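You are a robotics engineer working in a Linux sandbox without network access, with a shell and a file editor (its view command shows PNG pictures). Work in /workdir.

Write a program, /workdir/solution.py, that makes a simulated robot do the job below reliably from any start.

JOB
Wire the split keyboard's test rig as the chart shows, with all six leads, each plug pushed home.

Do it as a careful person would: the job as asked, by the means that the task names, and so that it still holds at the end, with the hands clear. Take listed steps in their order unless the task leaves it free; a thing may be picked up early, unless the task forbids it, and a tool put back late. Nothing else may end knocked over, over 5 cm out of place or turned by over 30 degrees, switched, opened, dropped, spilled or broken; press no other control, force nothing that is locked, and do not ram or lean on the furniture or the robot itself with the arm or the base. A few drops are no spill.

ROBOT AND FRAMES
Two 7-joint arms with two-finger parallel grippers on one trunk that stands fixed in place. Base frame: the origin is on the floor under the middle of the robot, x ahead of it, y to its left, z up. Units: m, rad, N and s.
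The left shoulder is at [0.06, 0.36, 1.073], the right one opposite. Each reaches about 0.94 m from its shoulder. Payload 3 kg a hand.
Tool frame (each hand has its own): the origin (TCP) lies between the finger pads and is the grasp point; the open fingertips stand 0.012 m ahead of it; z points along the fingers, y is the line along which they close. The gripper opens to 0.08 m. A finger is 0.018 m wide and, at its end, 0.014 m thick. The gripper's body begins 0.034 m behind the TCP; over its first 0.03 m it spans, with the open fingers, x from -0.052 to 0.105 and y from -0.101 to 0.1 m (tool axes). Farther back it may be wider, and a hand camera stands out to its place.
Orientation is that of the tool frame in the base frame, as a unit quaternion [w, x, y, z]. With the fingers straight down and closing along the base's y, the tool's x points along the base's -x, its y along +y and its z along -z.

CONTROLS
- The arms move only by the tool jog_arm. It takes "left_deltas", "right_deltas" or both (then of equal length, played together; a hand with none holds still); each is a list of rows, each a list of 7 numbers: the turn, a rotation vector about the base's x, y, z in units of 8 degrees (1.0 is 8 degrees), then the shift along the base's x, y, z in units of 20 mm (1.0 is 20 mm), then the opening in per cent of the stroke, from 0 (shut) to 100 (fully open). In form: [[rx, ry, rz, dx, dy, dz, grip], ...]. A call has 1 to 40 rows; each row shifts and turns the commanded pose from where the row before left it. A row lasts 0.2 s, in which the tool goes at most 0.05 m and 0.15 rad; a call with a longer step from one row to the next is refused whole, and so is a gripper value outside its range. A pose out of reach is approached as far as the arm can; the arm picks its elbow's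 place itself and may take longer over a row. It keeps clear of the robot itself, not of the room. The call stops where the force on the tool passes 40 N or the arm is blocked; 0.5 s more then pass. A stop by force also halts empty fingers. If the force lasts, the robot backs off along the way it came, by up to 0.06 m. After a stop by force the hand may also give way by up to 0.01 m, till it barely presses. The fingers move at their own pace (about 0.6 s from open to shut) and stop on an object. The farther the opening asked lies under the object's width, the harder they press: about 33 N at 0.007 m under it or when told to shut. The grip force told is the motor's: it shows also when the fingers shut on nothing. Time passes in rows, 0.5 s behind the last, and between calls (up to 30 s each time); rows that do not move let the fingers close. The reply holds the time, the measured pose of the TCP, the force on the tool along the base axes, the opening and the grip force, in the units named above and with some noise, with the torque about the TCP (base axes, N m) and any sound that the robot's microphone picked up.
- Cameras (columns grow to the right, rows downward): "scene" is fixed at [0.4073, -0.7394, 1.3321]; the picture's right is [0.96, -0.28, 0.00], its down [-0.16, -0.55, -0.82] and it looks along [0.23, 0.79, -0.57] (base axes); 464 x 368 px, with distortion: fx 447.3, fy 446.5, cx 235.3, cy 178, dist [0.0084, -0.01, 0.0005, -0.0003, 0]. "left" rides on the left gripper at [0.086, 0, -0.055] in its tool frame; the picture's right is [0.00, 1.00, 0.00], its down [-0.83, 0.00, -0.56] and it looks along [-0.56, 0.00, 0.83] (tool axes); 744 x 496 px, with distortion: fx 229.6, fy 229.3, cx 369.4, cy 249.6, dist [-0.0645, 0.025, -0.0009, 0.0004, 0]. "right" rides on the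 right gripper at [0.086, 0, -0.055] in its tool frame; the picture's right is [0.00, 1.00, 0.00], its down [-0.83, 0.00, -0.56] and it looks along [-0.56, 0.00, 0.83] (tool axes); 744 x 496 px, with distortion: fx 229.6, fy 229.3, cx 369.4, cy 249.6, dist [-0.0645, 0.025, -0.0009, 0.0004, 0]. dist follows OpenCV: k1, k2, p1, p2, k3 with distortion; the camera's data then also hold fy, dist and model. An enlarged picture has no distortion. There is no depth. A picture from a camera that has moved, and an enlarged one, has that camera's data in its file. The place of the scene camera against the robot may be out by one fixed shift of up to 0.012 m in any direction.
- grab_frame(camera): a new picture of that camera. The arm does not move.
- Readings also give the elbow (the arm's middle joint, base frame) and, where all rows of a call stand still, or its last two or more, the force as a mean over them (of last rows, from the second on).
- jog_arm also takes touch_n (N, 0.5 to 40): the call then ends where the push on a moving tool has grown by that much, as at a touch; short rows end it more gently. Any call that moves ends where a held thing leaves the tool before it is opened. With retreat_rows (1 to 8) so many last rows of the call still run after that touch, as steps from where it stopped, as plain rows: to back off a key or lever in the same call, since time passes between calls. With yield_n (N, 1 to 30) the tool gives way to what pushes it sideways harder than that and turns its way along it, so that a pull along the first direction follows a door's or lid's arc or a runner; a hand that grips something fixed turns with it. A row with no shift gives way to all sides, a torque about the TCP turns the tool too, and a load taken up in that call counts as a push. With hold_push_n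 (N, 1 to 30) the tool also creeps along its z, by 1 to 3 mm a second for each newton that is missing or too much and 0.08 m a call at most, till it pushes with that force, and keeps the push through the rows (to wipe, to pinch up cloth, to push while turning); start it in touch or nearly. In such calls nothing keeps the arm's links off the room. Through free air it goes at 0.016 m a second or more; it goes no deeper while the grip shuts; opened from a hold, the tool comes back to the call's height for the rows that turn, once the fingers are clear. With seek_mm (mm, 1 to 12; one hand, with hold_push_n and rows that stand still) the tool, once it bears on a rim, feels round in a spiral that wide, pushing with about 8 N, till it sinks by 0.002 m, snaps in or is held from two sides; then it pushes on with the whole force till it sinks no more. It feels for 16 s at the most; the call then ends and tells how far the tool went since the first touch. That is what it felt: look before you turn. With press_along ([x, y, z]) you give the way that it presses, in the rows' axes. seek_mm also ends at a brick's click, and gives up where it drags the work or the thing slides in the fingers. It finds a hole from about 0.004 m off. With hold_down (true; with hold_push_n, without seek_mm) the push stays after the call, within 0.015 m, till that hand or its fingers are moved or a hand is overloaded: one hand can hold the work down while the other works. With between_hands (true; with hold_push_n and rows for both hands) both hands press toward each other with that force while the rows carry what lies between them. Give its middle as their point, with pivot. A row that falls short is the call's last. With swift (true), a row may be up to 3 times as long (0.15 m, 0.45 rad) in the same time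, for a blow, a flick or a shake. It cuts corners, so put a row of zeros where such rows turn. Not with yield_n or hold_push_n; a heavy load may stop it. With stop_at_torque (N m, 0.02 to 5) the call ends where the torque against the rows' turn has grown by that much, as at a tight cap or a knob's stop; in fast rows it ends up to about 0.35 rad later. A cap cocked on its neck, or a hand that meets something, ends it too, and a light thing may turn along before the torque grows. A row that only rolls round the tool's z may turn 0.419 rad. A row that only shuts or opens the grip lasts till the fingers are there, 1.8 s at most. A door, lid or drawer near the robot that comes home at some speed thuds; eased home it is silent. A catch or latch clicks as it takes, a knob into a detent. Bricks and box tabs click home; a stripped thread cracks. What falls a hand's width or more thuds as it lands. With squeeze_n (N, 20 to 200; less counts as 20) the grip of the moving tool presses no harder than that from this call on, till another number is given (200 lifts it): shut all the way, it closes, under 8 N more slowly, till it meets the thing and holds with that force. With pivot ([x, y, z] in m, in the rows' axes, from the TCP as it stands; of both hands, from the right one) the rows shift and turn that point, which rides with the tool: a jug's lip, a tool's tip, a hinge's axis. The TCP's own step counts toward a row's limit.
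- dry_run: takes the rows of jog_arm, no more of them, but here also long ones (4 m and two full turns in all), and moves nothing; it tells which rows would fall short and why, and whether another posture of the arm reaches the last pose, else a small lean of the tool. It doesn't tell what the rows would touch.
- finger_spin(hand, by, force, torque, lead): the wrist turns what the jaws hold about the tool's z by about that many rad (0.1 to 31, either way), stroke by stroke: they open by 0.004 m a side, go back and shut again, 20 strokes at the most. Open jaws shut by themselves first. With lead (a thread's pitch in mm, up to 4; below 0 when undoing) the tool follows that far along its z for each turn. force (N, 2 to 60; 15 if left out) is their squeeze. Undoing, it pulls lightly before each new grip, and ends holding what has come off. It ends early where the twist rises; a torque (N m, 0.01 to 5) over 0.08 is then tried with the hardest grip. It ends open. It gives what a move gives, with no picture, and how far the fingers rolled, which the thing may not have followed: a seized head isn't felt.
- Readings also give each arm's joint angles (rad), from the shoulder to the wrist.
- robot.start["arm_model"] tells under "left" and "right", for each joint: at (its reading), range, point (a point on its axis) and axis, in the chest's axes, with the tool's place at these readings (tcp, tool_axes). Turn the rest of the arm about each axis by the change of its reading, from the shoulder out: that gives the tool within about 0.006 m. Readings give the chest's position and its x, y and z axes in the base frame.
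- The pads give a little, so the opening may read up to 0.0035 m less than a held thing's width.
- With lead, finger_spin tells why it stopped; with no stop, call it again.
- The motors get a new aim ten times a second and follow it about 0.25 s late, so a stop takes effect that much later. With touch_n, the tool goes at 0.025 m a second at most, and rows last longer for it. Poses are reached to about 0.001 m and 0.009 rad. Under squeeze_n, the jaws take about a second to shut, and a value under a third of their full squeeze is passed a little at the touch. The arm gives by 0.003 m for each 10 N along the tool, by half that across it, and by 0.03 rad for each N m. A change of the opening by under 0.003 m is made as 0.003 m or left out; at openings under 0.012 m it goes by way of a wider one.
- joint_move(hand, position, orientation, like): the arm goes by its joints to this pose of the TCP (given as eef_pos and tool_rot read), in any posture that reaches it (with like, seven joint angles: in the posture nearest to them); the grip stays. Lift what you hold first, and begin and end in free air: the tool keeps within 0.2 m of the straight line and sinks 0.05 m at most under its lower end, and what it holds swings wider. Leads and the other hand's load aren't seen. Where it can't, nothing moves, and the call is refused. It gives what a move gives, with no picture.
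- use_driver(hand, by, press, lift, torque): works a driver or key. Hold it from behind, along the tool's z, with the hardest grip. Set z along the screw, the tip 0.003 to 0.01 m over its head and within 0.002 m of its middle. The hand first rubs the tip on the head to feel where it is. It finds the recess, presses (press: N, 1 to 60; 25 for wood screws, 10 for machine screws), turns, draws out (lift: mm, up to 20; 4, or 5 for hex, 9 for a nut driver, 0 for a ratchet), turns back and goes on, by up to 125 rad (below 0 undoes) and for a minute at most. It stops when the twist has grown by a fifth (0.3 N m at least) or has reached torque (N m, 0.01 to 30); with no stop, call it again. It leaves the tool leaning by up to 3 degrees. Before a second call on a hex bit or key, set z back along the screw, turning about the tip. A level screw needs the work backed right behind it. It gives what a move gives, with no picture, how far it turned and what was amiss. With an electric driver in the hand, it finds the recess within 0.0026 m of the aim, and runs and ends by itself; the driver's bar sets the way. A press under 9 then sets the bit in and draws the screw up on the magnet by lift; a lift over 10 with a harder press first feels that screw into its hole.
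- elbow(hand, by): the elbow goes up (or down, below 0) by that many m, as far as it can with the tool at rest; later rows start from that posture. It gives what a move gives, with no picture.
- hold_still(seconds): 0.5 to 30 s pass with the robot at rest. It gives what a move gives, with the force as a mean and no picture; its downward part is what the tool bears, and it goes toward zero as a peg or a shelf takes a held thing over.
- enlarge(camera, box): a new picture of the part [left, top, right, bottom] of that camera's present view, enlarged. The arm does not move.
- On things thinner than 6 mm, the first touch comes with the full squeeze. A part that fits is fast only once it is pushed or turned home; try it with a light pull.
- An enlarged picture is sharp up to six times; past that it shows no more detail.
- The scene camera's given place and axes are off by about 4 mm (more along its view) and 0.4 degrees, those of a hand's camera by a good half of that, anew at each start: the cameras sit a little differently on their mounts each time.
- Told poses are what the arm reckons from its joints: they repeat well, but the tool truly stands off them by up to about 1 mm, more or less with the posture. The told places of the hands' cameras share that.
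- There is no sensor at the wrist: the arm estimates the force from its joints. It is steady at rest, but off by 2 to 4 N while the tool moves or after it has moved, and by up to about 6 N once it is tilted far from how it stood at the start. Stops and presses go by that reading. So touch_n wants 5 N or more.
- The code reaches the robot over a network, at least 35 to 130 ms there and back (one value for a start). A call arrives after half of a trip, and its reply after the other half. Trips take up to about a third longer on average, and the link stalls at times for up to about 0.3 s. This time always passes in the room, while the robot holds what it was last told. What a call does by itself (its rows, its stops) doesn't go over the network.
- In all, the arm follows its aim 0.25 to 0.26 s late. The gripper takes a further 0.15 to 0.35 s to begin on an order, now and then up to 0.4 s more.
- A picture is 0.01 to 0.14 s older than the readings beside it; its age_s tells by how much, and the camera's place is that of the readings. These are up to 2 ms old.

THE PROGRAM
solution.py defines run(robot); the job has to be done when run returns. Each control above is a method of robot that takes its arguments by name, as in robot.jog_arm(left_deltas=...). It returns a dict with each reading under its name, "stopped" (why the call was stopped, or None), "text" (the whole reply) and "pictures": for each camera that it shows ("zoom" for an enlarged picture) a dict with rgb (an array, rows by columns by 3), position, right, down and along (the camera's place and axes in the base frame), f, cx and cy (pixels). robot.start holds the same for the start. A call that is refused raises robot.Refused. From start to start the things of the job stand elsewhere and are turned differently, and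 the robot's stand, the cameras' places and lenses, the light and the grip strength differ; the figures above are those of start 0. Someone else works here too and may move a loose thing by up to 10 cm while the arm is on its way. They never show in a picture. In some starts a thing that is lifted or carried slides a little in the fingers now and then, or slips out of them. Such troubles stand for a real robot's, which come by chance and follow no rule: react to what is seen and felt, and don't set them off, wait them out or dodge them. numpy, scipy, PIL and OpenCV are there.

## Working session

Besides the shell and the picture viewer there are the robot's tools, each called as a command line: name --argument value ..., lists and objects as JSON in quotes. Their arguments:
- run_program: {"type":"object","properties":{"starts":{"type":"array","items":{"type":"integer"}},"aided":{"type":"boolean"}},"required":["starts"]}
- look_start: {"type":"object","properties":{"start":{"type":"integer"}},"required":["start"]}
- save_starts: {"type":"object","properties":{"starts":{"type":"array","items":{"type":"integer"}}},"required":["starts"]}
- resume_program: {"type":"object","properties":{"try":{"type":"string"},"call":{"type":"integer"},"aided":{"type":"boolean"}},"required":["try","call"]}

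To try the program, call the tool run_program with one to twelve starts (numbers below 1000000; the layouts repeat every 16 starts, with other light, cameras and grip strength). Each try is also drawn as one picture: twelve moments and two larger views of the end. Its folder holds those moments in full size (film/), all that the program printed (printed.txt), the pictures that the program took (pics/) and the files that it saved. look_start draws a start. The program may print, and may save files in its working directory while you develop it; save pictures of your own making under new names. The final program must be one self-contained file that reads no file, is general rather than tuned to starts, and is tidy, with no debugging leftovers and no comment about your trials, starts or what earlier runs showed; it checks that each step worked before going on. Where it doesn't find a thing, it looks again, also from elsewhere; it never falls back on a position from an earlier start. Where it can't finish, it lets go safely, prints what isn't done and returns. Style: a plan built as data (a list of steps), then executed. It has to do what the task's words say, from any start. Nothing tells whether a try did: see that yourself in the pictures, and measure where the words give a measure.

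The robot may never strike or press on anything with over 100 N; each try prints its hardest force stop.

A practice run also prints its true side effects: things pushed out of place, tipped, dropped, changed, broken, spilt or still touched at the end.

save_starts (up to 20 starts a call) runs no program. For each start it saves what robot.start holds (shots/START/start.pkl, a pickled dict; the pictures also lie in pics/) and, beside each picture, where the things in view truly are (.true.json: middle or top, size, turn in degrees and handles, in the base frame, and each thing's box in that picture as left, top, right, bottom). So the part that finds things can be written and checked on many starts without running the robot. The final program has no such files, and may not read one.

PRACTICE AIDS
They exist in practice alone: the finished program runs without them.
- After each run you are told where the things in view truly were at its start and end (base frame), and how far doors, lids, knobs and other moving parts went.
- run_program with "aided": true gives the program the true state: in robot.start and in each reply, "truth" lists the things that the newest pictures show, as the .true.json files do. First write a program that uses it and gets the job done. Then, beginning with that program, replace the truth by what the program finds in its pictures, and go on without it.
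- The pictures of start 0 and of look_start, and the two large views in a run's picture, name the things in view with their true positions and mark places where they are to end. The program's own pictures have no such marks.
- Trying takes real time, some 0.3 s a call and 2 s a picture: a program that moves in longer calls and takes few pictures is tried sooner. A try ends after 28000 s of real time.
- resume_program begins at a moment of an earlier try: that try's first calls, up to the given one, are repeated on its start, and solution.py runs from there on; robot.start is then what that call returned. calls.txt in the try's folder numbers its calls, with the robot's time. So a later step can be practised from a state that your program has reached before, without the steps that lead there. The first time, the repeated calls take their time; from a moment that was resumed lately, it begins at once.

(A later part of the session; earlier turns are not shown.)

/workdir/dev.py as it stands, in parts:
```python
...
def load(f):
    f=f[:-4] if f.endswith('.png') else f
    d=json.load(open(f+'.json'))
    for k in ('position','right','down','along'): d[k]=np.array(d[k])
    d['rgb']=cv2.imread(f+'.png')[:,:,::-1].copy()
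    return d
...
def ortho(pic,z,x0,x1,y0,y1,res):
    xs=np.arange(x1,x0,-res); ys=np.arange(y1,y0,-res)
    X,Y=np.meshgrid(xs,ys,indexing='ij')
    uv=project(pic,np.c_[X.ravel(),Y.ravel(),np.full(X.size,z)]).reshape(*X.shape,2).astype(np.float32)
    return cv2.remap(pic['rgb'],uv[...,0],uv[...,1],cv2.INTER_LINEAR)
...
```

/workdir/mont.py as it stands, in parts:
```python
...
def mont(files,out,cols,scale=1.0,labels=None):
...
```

```bash
cd /workdir; ls; cat lib0.py lib1.py dev.py mont.py; ls runs | head -50
```

```text
base.py
dev.py
kin.py
lib0.py
lib1.py
mont.py
pics
runs
shots
solution.py
start0
t1.py
tri.py
view
import numpy as np, cv2, time, pickle
from scipy.spatial.transform import Rotation as Rot
DOWN=np.array([[-1,0,0],[0,1,0],[0,0,-1.]])
def Rx(a): return Rot.from_rotvec([np.radians(a),0,0]).as_matrix()
def Ry(a): return Rot.from_rotvec([0,np.radians(a),0]).as_matrix()
def Rz(a): return Rot.from_rotvec([0,0,np.radians(a)]).as_matrix()
def q2R(q): return Rot.from_quat([q[1],q[2],q[3],q[0]]).as_matrix()
def R2q(R):
    q=Rot.from_matrix(R).as_quat(); return [q[3],q[0],q[1],q[2]]
class Bot:
    def __init__(s,robot):
        s.r=robot; s.last=robot.start; s.grip={h:robot.start[h+'_finger_gap']/0.08*100 for h in('left','right')}; s.log=[]
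    def pose(s,h): return np.array(s.last[h+'_eef_pos']),q2R(s.last[h+'_tool_rot'])
    def call(s,name,**k):
        t=time.time(); o=getattr(s.r,name)(**k)
        if 'left_eef_pos' in o: s.last=o
        print(name,'real %.1f'%(time.time()-t),'t',o.get('time_s'),'stopped',o.get('stopped'),'pics',list(o.get('pictures',{})),flush=True)
        return o
    def move(s,h,p,R=None,grip=None,step=0.03,turn=0.12,**k):
        p0,R0=s.pose(h); R=R0 if R is None else R
        if grip is not None: s.grip[h]=grip
        d=np.array(p)-p0; w=Rot.from_matrix(R@R0.T).as_rotvec()
        n=int(max(1,np.ceil(np.linalg.norm(d)/step),np.ceil(np.linalg.norm(w)/turn)))
        row=list(w/n/np.radians(8))+list(d/n/0.02)+[min(100,s.grip[h])]
        while n>0:
            o=s.call('jog_arm',**{h+'_deltas':[[float(v) for v in row]]*min(n,40)},**k); n-=40
        p1,R1=s.pose(h)
        print('  at',p1.round(4),'err',((p1-p)*1000).round(1),np.degrees(Rot.from_matrix(R1@R.T).magnitude()).round(2),'F',o[h+'_wrist_force'],'gap',o[h+'_finger_gap'],'q',o[h+'_joint angles'])
        return o
def project(pic,P):
    P=np.atleast_2d(P)-pic['position']
    x=P@pic['right']/(P@pic['along']); y=P@pic['down']/(P@pic['along'])
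    k1,k2,p1,p2,k3=pic.get('dist',[0]*5) if pic.get('dist') is not None else [0]*5
    r=x*x+y*y; g=1+k1*r+k2*r*r+k3*r**3
    return np.c_[pic['cx']+pic['f']*(x*g+2*p1*x*y+p2*(r+2*x*x)),pic['cy']+pic.get('fy',pic['f'])*(y*g+p1*(r+2*y*y)+2*p2*x*y)]
def rot(ax,a):
    x,y,z=ax; K=np.array([[0,-z,y],[z,0,-x],[-y,x,0]]); return np.eye(3)+np.sin(a)*K+(1-np.cos(a))*K@K
class Arm:
    def __init__(s,start,h):
        m=start['arm_model'][h]; s.at=np.array(m['at']); s.rng=np.array(m['range'])
        s.pt=np.array(m['point'])+start['chest position']; s.ax=np.array(m['axis']); s.ax/=np.linalg.norm(s.ax,axis=1)[:,None]
        s.tcp=np.array(m['tcp'])+start['chest position']; s.R=Rot.from_matrix(np.array(m['tool_axes']).T).as_matrix()
    def fk(s,q):
        R=np.eye(3); t=np.zeros(3); P=[];A=[]
        for i in range(7):
            P.append(R@s.pt[i]+t); A.append(R@s.ax[i])
            r=rot(s.ax[i],q[i]-s.at[i]); t=t+R@(s.pt[i]-r@s.pt[i]); R=R@r
        return R@s.tcp+t,R@s.R,np.array(P),np.array(A)
    def jac(s,q):
        p,R,P,A=s.fk(q); return p,R,np.r_[np.cross(A,p-P).T,A.T]
    def ik(s,p,R,q,n=60):
        q=np.array(q,float)
        for i in range(n):
            p0,R0,J=s.jac(q); e=np.r_[p-p0,Rot.from_matrix(R@R0.T).as_rotvec()]
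            if np.linalg.norm(e)<1e-4: return q
            d=J.T@np.linalg.solve(J@J.T+1e-3*np.eye(6)*min(1,np.linalg.norm(e)*10),e); d*=min(1,0.4/np.abs(d).max())
            q=np.clip(q+d,s.rng[:,0]+0.03,s.rng[:,1]-0.03)
        return None
def att(az,tilt,roll): return Rz(az)@Ry(-tilt)@Rz(roll)@DOWN
import json, cv2, numpy as np
from lib0 import *
def load(f):
    f=f[:-4] if f.endswith('.png') else f
    d=json.load(open(f+'.json'))
    for k in ('position','right','down','along'): d[k]=np.array(d[k])
    d['rgb']=cv2.imread(f+'.png')[:,:,::-1].copy()
    return d
def rays(pic,uv):
    uv=np.atleast_2d(np.array(uv,float))
    K=np.array([[pic['f'],0,pic['cx']],[0,pic.get('fy',pic['f']),pic['cy']],[0,0,1]])
    n=cv2.undistortPointsIter(uv[:,None],K,np.array(pic.get('dist',[0.]*5),float),None,None,(3,30,1e-9))[:,0]
    d=n[:,:1]*pic['right']+n[:,1:]*pic['down']+pic['along']
    return d/np.linalg.norm(d,axis=1)[:,None]
def hit(pic,uv,val,ax=2):
    d=rays(pic,uv); return pic['position']+d*((val-pic['position'][ax])/d[:,ax])[:,None]
def ortho(pic,z,x0,x1,y0,y1,res):
    xs=np.arange(x1,x0,-res); ys=np.arange(y1,y0,-res)
    X,Y=np.meshgrid(xs,ys,indexing='ij')
    uv=project(pic,np.c_[X.ravel(),Y.ravel(),np.full(X.size,z)]).reshape(*X.shape,2).astype(np.float32)
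    return cv2.remap(pic['rgb'],uv[...,0],uv[...,1],cv2.INTER_LINEAR)
def grid(im,x1,y1,res,step=0.1):
    im=im.copy()
    for x in np.arange(-1,1.2,step):
        r=int((x1-x)/res); cv2.line(im,(0,r),(12,r),(255,0,255)); cv2.putText(im,'%.2f'%x,(12,r+4),0,0.35,(255,0,255))
        c=int((y1-x)/res); cv2.line(im,(c,0),(c,12),(255,0,255)); cv2.putText(im,'%.2f'%x,(c-10,22),0,0.35,(255,0,255))
    return im
import sys, cv2, numpy as np
def mont(files,out,cols,scale=1.0,labels=None):
    ims=[cv2.imread(f) if isinstance(f,str) else f for f in files]
    ims=[cv2.resize(i,None,fx=scale,fy=scale,interpolation=cv2.INTER_AREA if scale<1 else cv2.INTER_CUBIC) for i in ims]
    h=max(i.shape[0] for i in ims); w=max(i.shape[1] for i in ims)
    rows=(len(ims)+cols-1)//cols
    M=np.zeros((rows*h,cols*w,3),np.uint8)
    for k,i in enumerate(ims):
        r,c=divmod(k,cols); M[r*h:r*h+i.shape[0],c*w:c*w+i.shape[1]]=i
        if labels: cv2.putText(M,str(labels[k]),(c*w+4,r*h+16),0,0.55,(255,0,255),2)
    cv2.imwrite(out,M)
if __name__=='__main__':
    mont(sys.argv[4:],sys.argv[1],int(sys.argv[2]),float(sys.argv[3]),[f.split('/')[-1][:-4] for f in sys.argv[4:]])
002_start0
003_start0
004_start0
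005_start0
005_start16
005_start32
006_start16
006_start17
006_start18
006_start19
006_start20
006_start22
006_start24
006_start25
006_start28
006_start29
006_start30
006_start31
```

```bash
cd /workdir; cat solution.py | tail -60; ls runs/006_start16 runs/006_start16/pics
```

```text
        if grip is not None: s.grip[h]=grip
        d=np.array(p)-p0; w=Rot.from_matrix(R@R0.T).as_rotvec()
        n=int(max(1,np.ceil(np.linalg.norm(d)/step),np.ceil(np.linalg.norm(w)/turn)))
        row=list(w/n/np.radians(8))+list(d/n/0.02)+[min(100,s.grip[h])]
        while n>0:
            o=s.call('jog_arm',**{h+'_deltas':[[float(v) for v in row]]*min(n,40)},**k); n-=40
        p1,R1=s.pose(h)
        print('  at',p1.round(4),'err',((p1-p)*1000).round(1),np.degrees(Rot.from_matrix(R1@R.T).magnitude()).round(2),'F',o[h+'_wrist_force'],'gap',o[h+'_finger_gap'],'q',o[h+'_joint angles'])
        return o
def project(pic,P):
    P=np.atleast_2d(P)-pic['position']
    x=P@pic['right']/(P@pic['along']); y=P@pic['down']/(P@pic['along'])
    k1,k2,p1,p2,k3=pic.get('dist',[0]*5) if pic.get('dist') is not None else [0]*5
    r=x*x+y*y; g=1+k1*r+k2*r*r+k3*r**3
    return np.c_[pic['cx']+pic['f']*(x*g+2*p1*x*y+p2*(r+2*x*x)),pic['cy']+pic.get('fy',pic['f'])*(y*g+p1*(r+2*y*y)+2*p2*x*y)]
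def rot(ax,a):
    x,y,z=ax; K=np.array([[0,-z,y],[z,0,-x],[-y,x,0]]); return np.eye(3)+np.sin(a)*K+(1-np.cos(a))*K@K
class Arm:
    def __init__(s,start,h):
        m=start['arm_model'][h]; s.at=np.array(m['at']); s.rng=np.array(m['range'])
        s.pt=np.array(m['point'])+start['chest position']; s.ax=np.array(m['axis']); s.ax/=np.linalg.norm(s.ax,axis=1)[:,None]
        s.tcp=np.array(m['tcp'])+start['chest position']; s.R=Rot.from_matrix(np.array(m['tool_axes']).T).as_matrix()
    def fk(s,q):
        R=np.eye(3); t=np.zeros(3); P=[];A=[]
        for i in range(7):
            P.append(R@s.pt[i]+t); A.append(R@s.ax[i])
            r=rot(s.ax[i],q[i]-s.at[i]); t=t+R@(s.pt[i]-r@s.pt[i]); R=R@r
        return R@s.tcp+t,R@s.R,np.array(P),np.array(A)
    def jac(s,q):
        p,R,P,A=s.fk(q); return p,R,np.r_[np.cross(A,p-P).T,A.T]
    def ik(s,p,R,q,n=60):
        q=np.array(q,float)
        for i in range(n):
            p0,R0,J=s.jac(q); e=np.r_[p-p0,Rot.from_matrix(R@R0.T).as_rotvec()]
            if np.linalg.norm(e)<1e-4: return q
            d=J.T@np.linalg.solve(J@J.T+1e-3*np.eye(6)*min(1,np.linalg.norm(e)*10),e); d*=min(1,0.4/np.abs(d).max())
            q=np.clip(q+d,s.rng[:,0]+0.03,s.rng[:,1]-0.03)
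        return None
def att(az,tilt,roll): return Rz(az)@Ry(-tilt)@Rz(roll)@DOWN
import json
def run(robot):
    b=Bot(robot)
    tr=robot.start['truth']; tr=tr['things'] if isinstance(tr,dict) else tr
    C=np.mean([t['centre'] for t in tr if 'plug' in t['name']],axis=0)
    cx,cy=C[0],C[1]-0.04
    log=[]
    def shot(h):
        o=b.call('grab_frame',camera=h); p=o['pictures'][h]
        log.append(dict(h=h,pic=p,pos=b.last[h+'_eef_pos'],rot=b.last[h+'_tool_rot'],truth=o.get('truth')))
    for h,sg in (('left',1),('right',-1)):
        p=b.pose(h)[0]; b.move(h,[0.5,cy+sg*0.2,max(p[2],1.05)],DOWN)
    for h,sg in (('left',1),('right',-1)):
        b.move(h,[cx-0.04,cy+sg*0.17,0.93],att(0,0,0)); shot(h)
        b.move(h,[cx-0.06,cy+sg*0.03,0.90],att(0,-10,0)); shot(h)
        b.move(h,[cx+0.03,cy+sg*0.10,0.88],att(0,10,0)); shot(h)
        b.move(h,[cx+0.03,cy+sg*0.08,0.90],att(0,10,-60*sg)); shot(h)
        b.move(h,[cx+0.03,cy+sg*0.08,0.90],att(0,10,50*sg)); shot(h)
        b.move(h,[cx+0.05,cy+sg*0.08,0.92],att(0,30,0)); shot(h)
        b.move(h,[0.5,cy+sg*0.22,1.05],DOWN)
    pickle.dump(log,open('survey.pkl','wb'))
runs/006_start16:
calls.txt
film
film.png
pics
printed.txt
solution.py
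survey.pkl

runs/006_start16/pics:
000_left.json
000_left.png
000_right.json
000_right.png
000_scene.json
000_scene.png
004_left.json
004_left.png
007_left.json
007_left.png
009_left.json
009_left.png
012_left.json
012_left.png
014_left.json
014_left.png
017_left.json
017_left.png
020_right.json
020_right.png
023_right.json
023_right.png
025_right.json
025_right.png
027_right.json
027_right.png
030_right.json
030_right.png
032_right.json
032_right.png
```

```bash
cd /workdir; python3 mont.py view/s16.png 3 0.75 runs/006_start16/pics/0{04,07,09,12,14,17}_left.png runs/006_start16/pics/0{20,23,25,27,30,32}_right.png
```

```text
(no output)
```

View /workdir/view/s16.png

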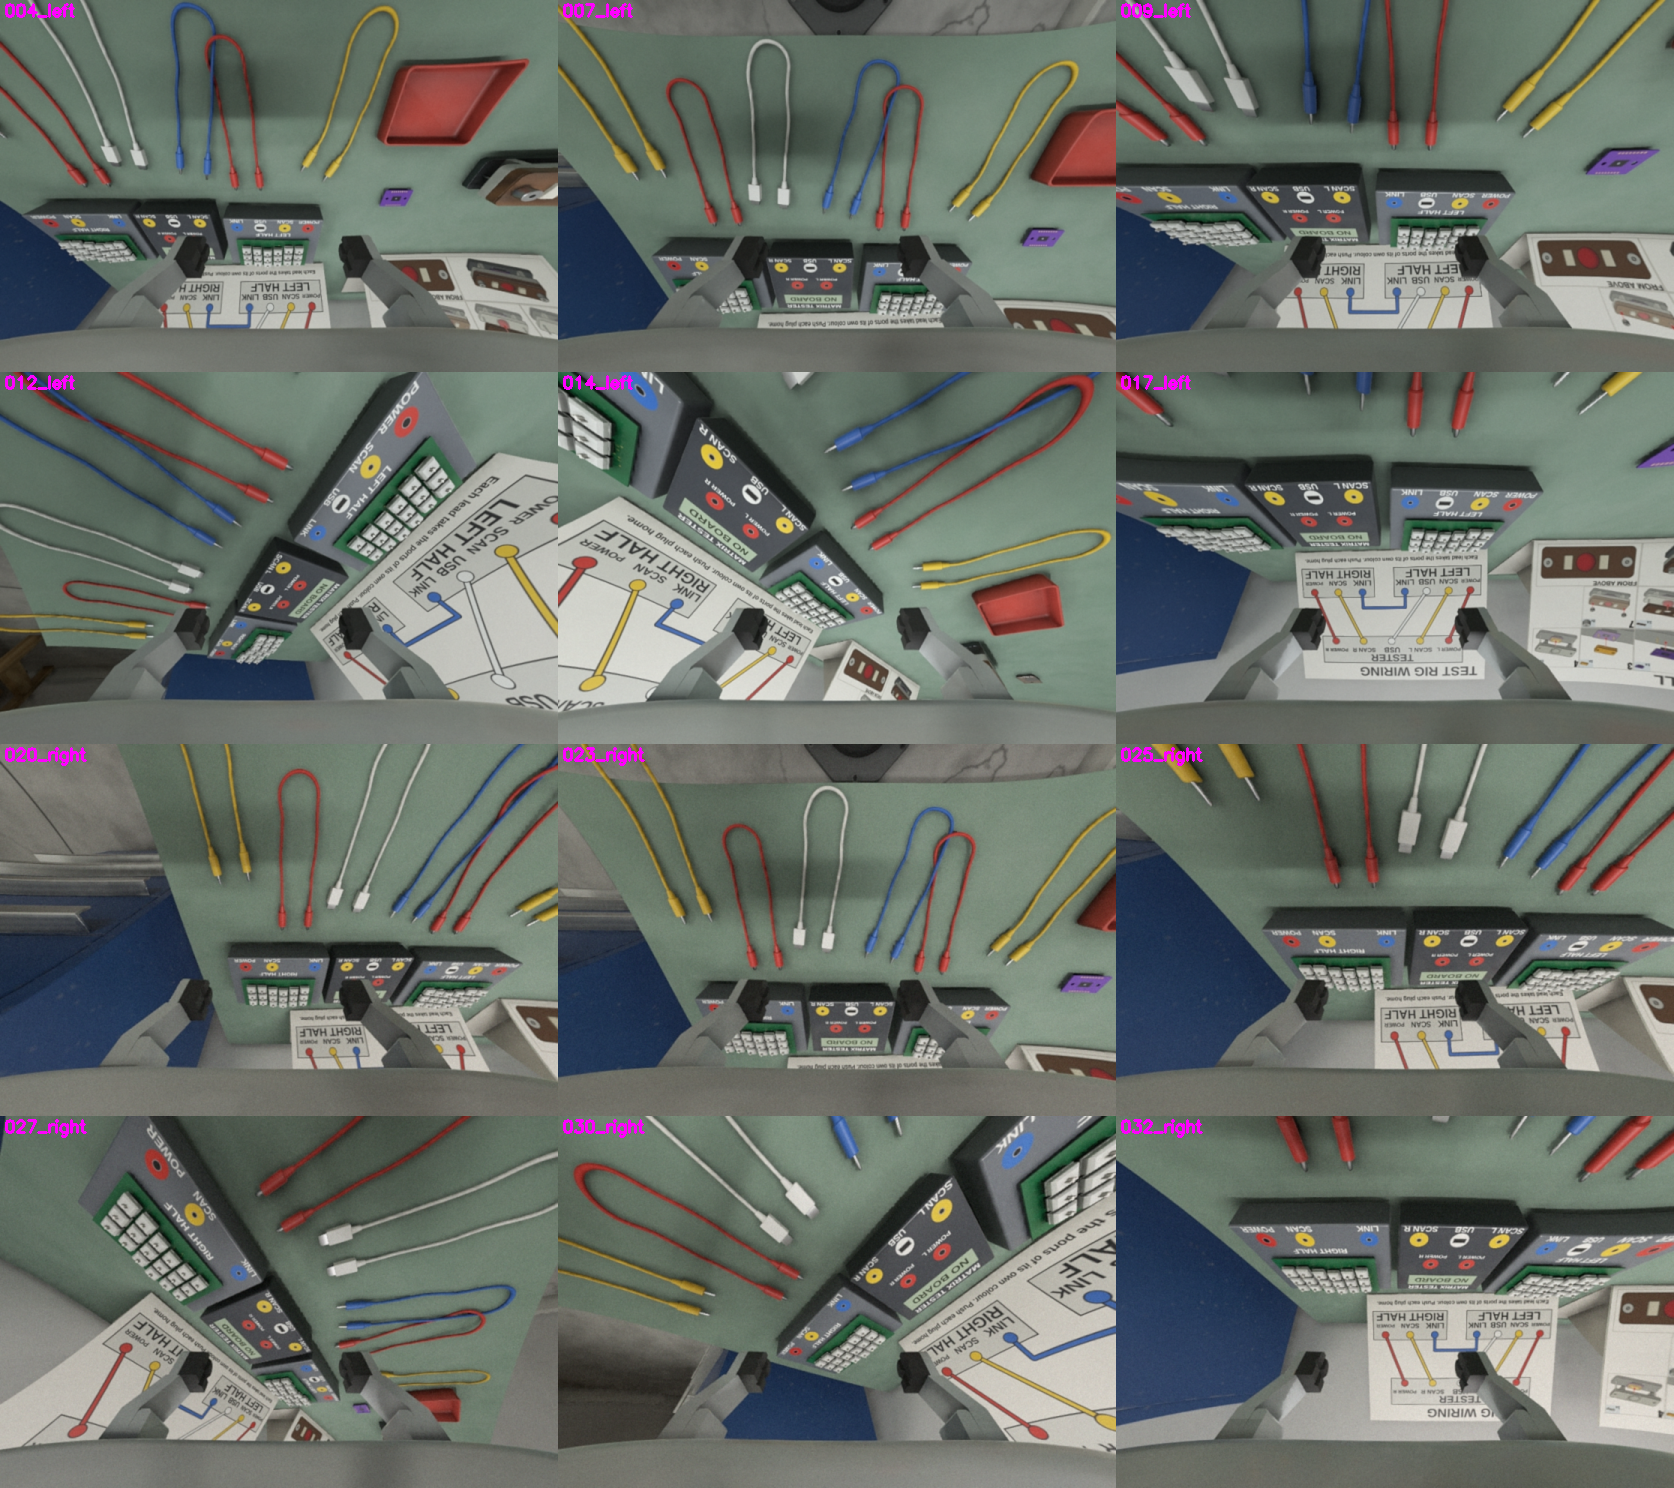

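```bash
cd /workdir; cat > t2.py <<'E'
from dev import *
from mont import mont
import pickle
ims=[];lab=[]
for s in (16,17,18,19,20,22,24,25,28,29,30,31):
    L=pickle.load(open(f'runs/006_start{s}/survey.pkl','rb'))
    p=L[1]['pic']; c=np.array(L[1]['pos'])
    for k in ('position','right','down','along'): p[k]=np.array(p[k])
    im=ortho(p,0.743,c[0]-0.2,c[0]+0.22,c[1]-0.35,c[1]+0.40,0.001)
    ims.append(im[:,:,::-1].copy()); lab.append(s)
mont(ims[:6],'view/a.png',2,1.0,lab[:6]); mont(ims[6:],'view/b.png',2,1.0,lab[6:])
E
python3 t2.py
```

```text
(no output)
```

View /workdir/view/a.png

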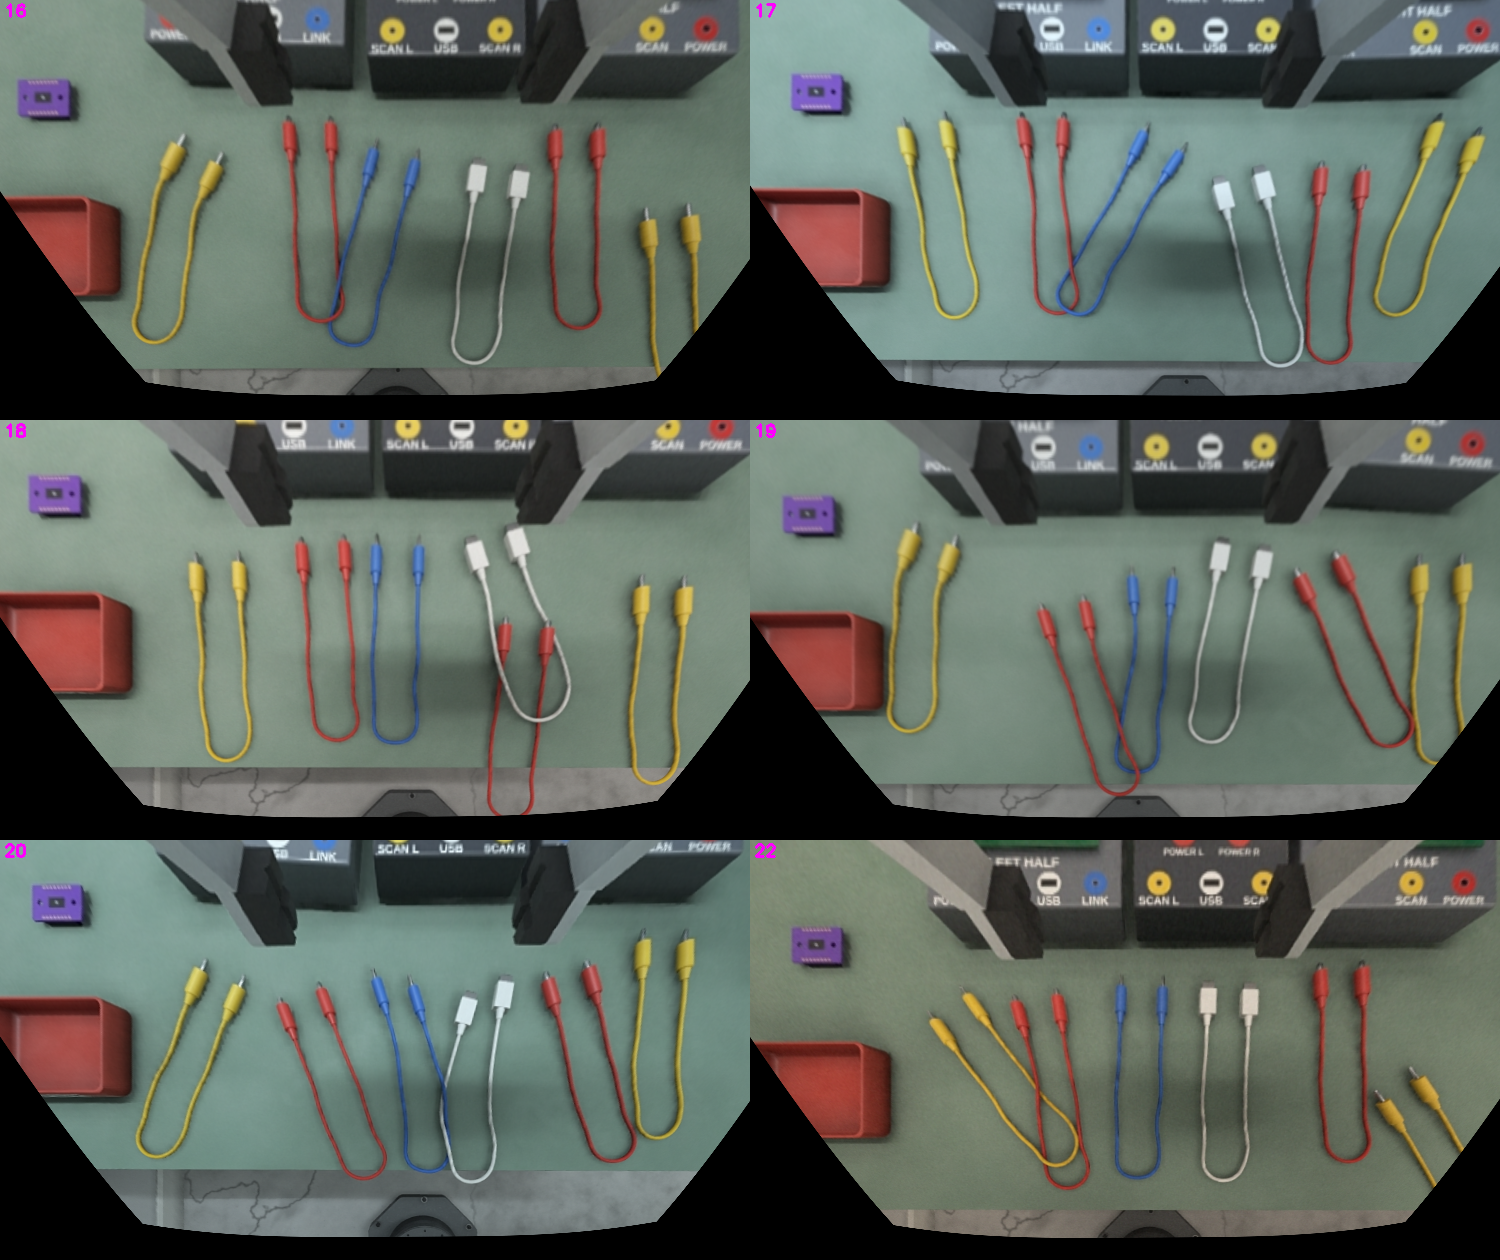

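View /workdir/view/b.png

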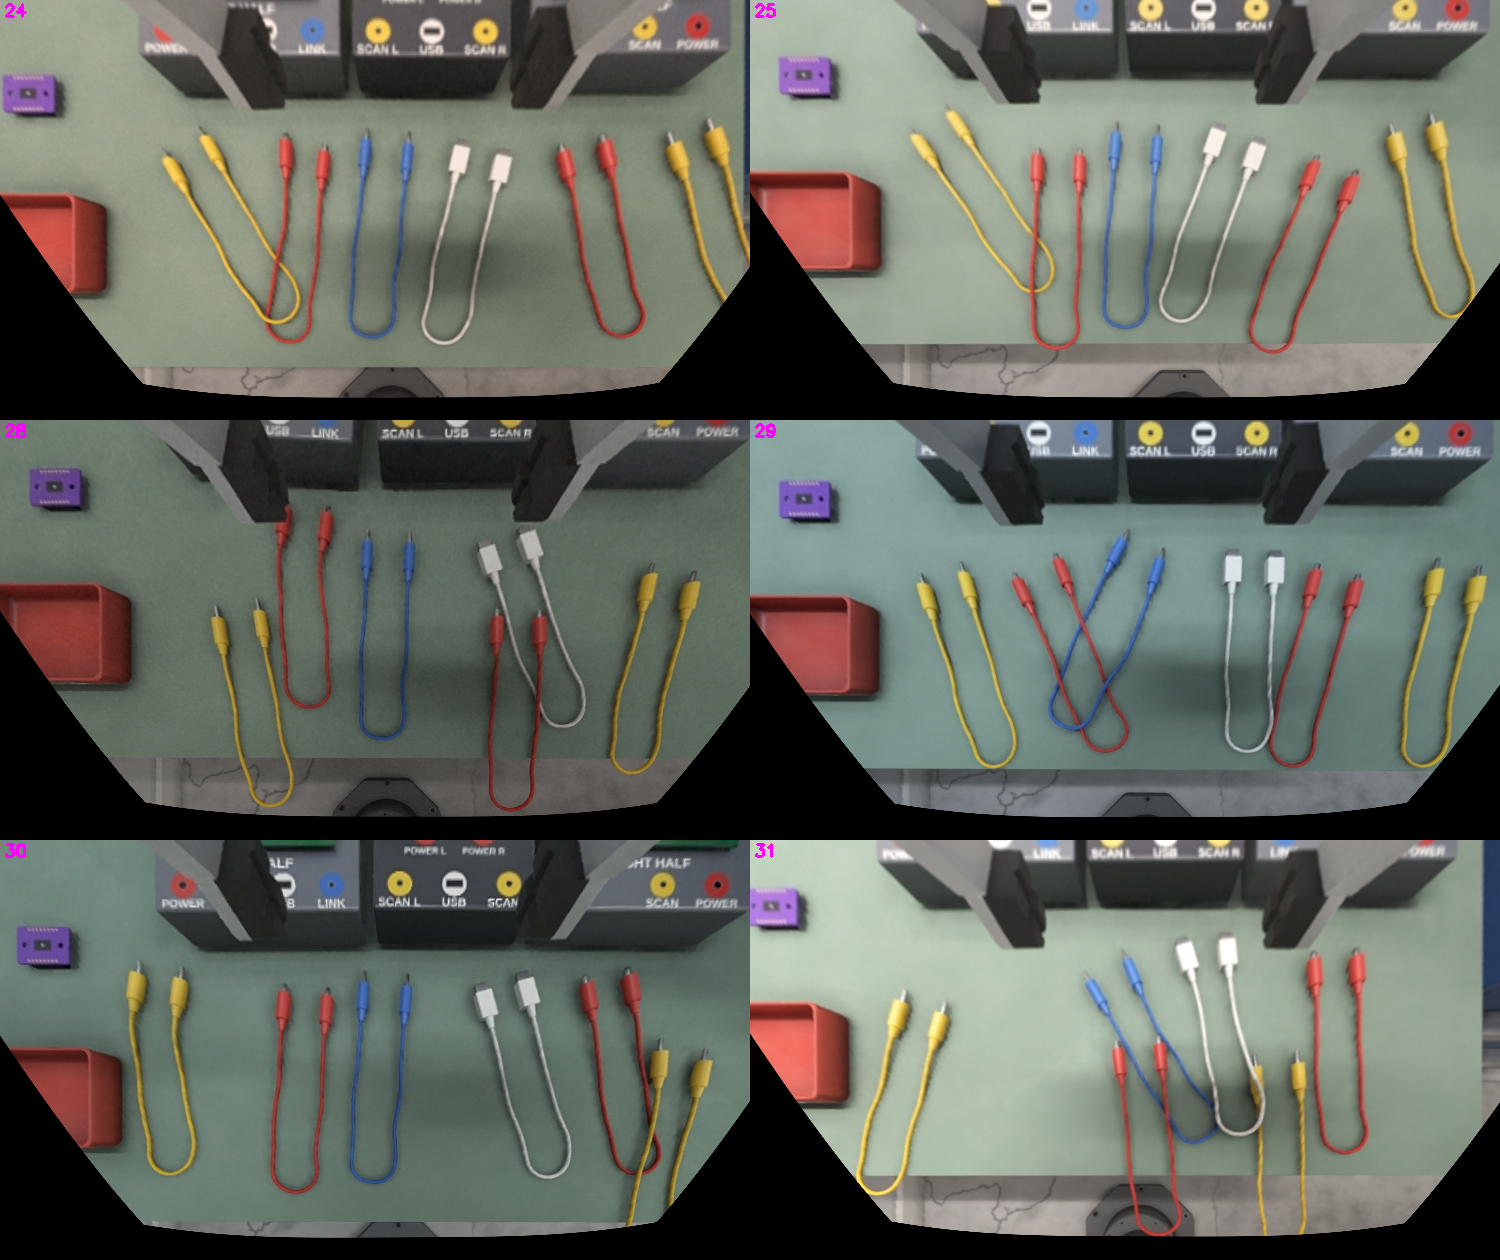

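```bash
cd /workdir; ls runs/004_start0/pics runs/005_start0/pics | grep png | tr '\n' ' '; ls runs/005_start0/film; cat runs/005_start0/solution.py | tail -75
```

```text
000_left.png 000_right.png 000_scene.png 004_left.png 011_zoom.png 013_right.png 014_zoom.png 016_right.png 017_zoom.png 018_zoom.png 020_right.png 021_zoom.png 024_right.png 025_zoom.png 027_right.png 028_zoom.png 030_right.png 031_zoom.png 032_left.png 033_zoom.png 034_right.png 035_zoom.png 038_zoom.png 040_zoom.png 043_zoom.png 045_right.png 046_zoom.png 000_left.png 000_right.png 000_scene.png 002_left.png 010_zoom.png 012_left.png 013_zoom.png 015_zoom.png 020_zoom.png 021_left.png 024_left.png 032_zoom.png 034_left.png 035_zoom.png 037_zoom.png 042_zoom.png 043_left.png 046_left.png 053_zoom.png 055_left.png 056_zoom.png 058_zoom.png 063_zoom.png 064_left.png 067_left.png 00_0s.png
01_5s.png
02_11s.png
03_24s.png
04_29s.png
05_36s.png
06_56s.png
07_62s.png
08_71s.png
09_86s.png
10_92s.png
11_93s.png
        while n>0:
            o=s.call('jog_arm',**{h+'_deltas':[[float(v) for v in row]]*min(n,40)},**k); n-=40
        p1,R1=s.pose(h)
        print('  at',p1.round(4),'err',((p1-p)*1000).round(1),np.degrees(Rot.from_matrix(R1@R.T).magnitude()).round(2),'F',o[h+'_wrist_force'],'gap',o[h+'_finger_gap'],'q',o[h+'_joint angles'])
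        return o
def project(pic,P):
    P=np.atleast_2d(P)-pic['position']
    x=P@pic['right']/(P@pic['along']); y=P@pic['down']/(P@pic['along'])
    k1,k2,p1,p2,k3=pic.get('dist',[0]*5) if pic.get('dist') is not None else [0]*5
    r=x*x+y*y; g=1+k1*r+k2*r*r+k3*r**3
    return np.c_[pic['cx']+pic['f']*(x*g+2*p1*x*y+p2*(r+2*x*x)),pic['cy']+pic.get('fy',pic['f'])*(y*g+p1*(r+2*y*y)+2*p2*x*y)]
def rot(ax,a):
    x,y,z=ax; K=np.array([[0,-z,y],[z,0,-x],[-y,x,0]]); return np.eye(3)+np.sin(a)*K+(1-np.cos(a))*K@K
class Arm:
    def __init__(s,start,h):
        m=start['arm_model'][h]; s.at=np.array(m['at']); s.rng=np.array(m['range'])
        s.pt=np.array(m['point'])+start['chest position']; s.ax=np.array(m['axis']); s.ax/=np.linalg.norm(s.ax,axis=1)[:,None]
        s.tcp=np.array(m['tcp'])+start['chest position']; s.R=Rot.from_matrix(np.array(m['tool_axes']).T).as_matrix()
    def fk(s,q):
        R=np.eye(3); t=np.zeros(3); P=[];A=[]
        for i in range(7):
            P.append(R@s.pt[i]+t); A.append(R@s.ax[i])
            r=rot(s.ax[i],q[i]-s.at[i]); t=t+R@(s.pt[i]-r@s.pt[i]); R=R@r
        return R@s.tcp+t,R@s.R,np.array(P),np.array(A)
    def jac(s,q):
        p,R,P,A=s.fk(q); return p,R,np.r_[np.cross(A,p-P).T,A.T]
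    def ik(s,p,R,q,n=60):
        q=np.array(q,float)
        for i in range(n):
            p0,R0,J=s.jac(q); e=np.r_[p-p0,Rot.from_matrix(R@R0.T).as_rotvec()]
            if np.linalg.norm(e)<1e-4: return q
            d=J.T@np.linalg.solve(J@J.T+1e-3*np.eye(6)*min(1,np.linalg.norm(e)*10),e); d*=min(1,0.4/np.abs(d).max())
            q=np.clip(q+d,s.rng[:,0]+0.03,s.rng[:,1]-0.03)
        return None
def att(az,tilt,roll): return Rz(az)@Ry(-tilt)@Rz(roll)@DOWN
def run(robot):
    b=Bot(robot); arms={h:Arm(robot.start,h) for h in ('left','right')}
    T0=time.time()
    def look():
        return b.call('enlarge',camera='scene',box=[110,50,420,296])
    def jm(h,q):
        p,R=arms[h].fk(q)[:2]
        o=b.call('joint_move',hand=h,position=[float(v) for v in p],orientation=[float(v) for v in R2q(R)],like=[float(v) for v in q])
        print('  jm',np.round(q,2),o[h+'_joint angles'],o[h+'_eef_pos'],o['text'].split('\n')[-1])
    def one(h,colour,near,S,az1,pin,L,r):
        arm=arms[h]; sg=1 if h=='left' else -1
        q=arm.ik(np.array([near[0]+0.02,near[1],0.87]),att(0,10,0),[.3,.6,0,1.9,-.3,.5,.6]); jm(h,q)
        o=b.call('grab_frame',camera=h)
        tr=o['truth']; tr=tr['things'] if isinstance(tr,dict) else tr
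        t=min((t for t in tr if t['name']==colour+' plug'),key=lambda t:np.linalg.norm(np.array(t['centre'][:2])-near)); print(t)
        az=t['yaw']+90; d=Rz(az)@[1,0,0]
        G=np.array(t['centre'][:2]+[0])+d*(L/2-pin-0.018)
        b.move(h,G+[0,0,0.78],att(az,30,0),grip=34)
        b.move(h,G+[0,0,0.756])
        o=b.call('jog_arm',**{h+'_deltas':[[0,0,0,0,0,0,0]]}); b.grip[h]=0; print(o[h+'_finger_gap'],o[h+'_eef_pos'])
        off=o[h+'_eef_pos'][2]-0.74-r
        b.move(h,G+[0.01,0,0.85],att(az,15,0))
        q=np.array(b.last[h+'_joint angles'])
        for rr in (0,60,120,170): q=arm.ik(G+[0.01,0,0.86],att(15*sg,12,-rr*sg),q)
        jm(h,q); look()
        R=att(az1,60,-180); up=Rz(az1)@[-1,0,0]
        T=np.array(S)+up*off+[0,0,0.018+pin]
        q1=arm.ik(T+[0,0,0.04],R,[.3,.79,0,1.72,-2.58,.46,-.35]); jm(h,q1)
        b.call('grab_frame',camera=h); b.call('enlarge',camera=h,box=[308,270,432,353])
        b.move(h,T+[0,0,0.002],R); look()
        o=b.call('jog_arm',**{h+'_deltas':[[0,0,0,0,0,0,0]]*3},hold_push_n=20,seek_mm=5,press_along=[0,0,-1]); print(o['text'][-330:],'sunk',o[h+'_eef_pos'][2]-T[2],o[h+'_mean force'])
        o=b.call('jog_arm',**{h+'_deltas':[[0,0,0,0,0,0,32]]}); b.grip[h]=32
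        p=b.pose(h)[0]
        b.move(h,p-R[:,2]*0.07+[0,0,0.02]); look()
        b.call('grab_frame',camera=h)
        print('REAL',time.time()-T0)
    one('left','red',[0.674,0.047],[0.7834,-0.0362,0.78],0,0.009,0.046,0.006)
    one('left','red',[0.675,0.088],[0.7541,0.1698,0.78],5,0.009,0.046,0.006)
    one('left','white',[0.633,-0.096],[0.752,0.0885,0.78],-1.5,0.009,0.045,0.0045)
    one('left','white',[0.627,-0.138],[0.7413,-0.0604,0.78],0,0.009,0.045,0.0045)
```

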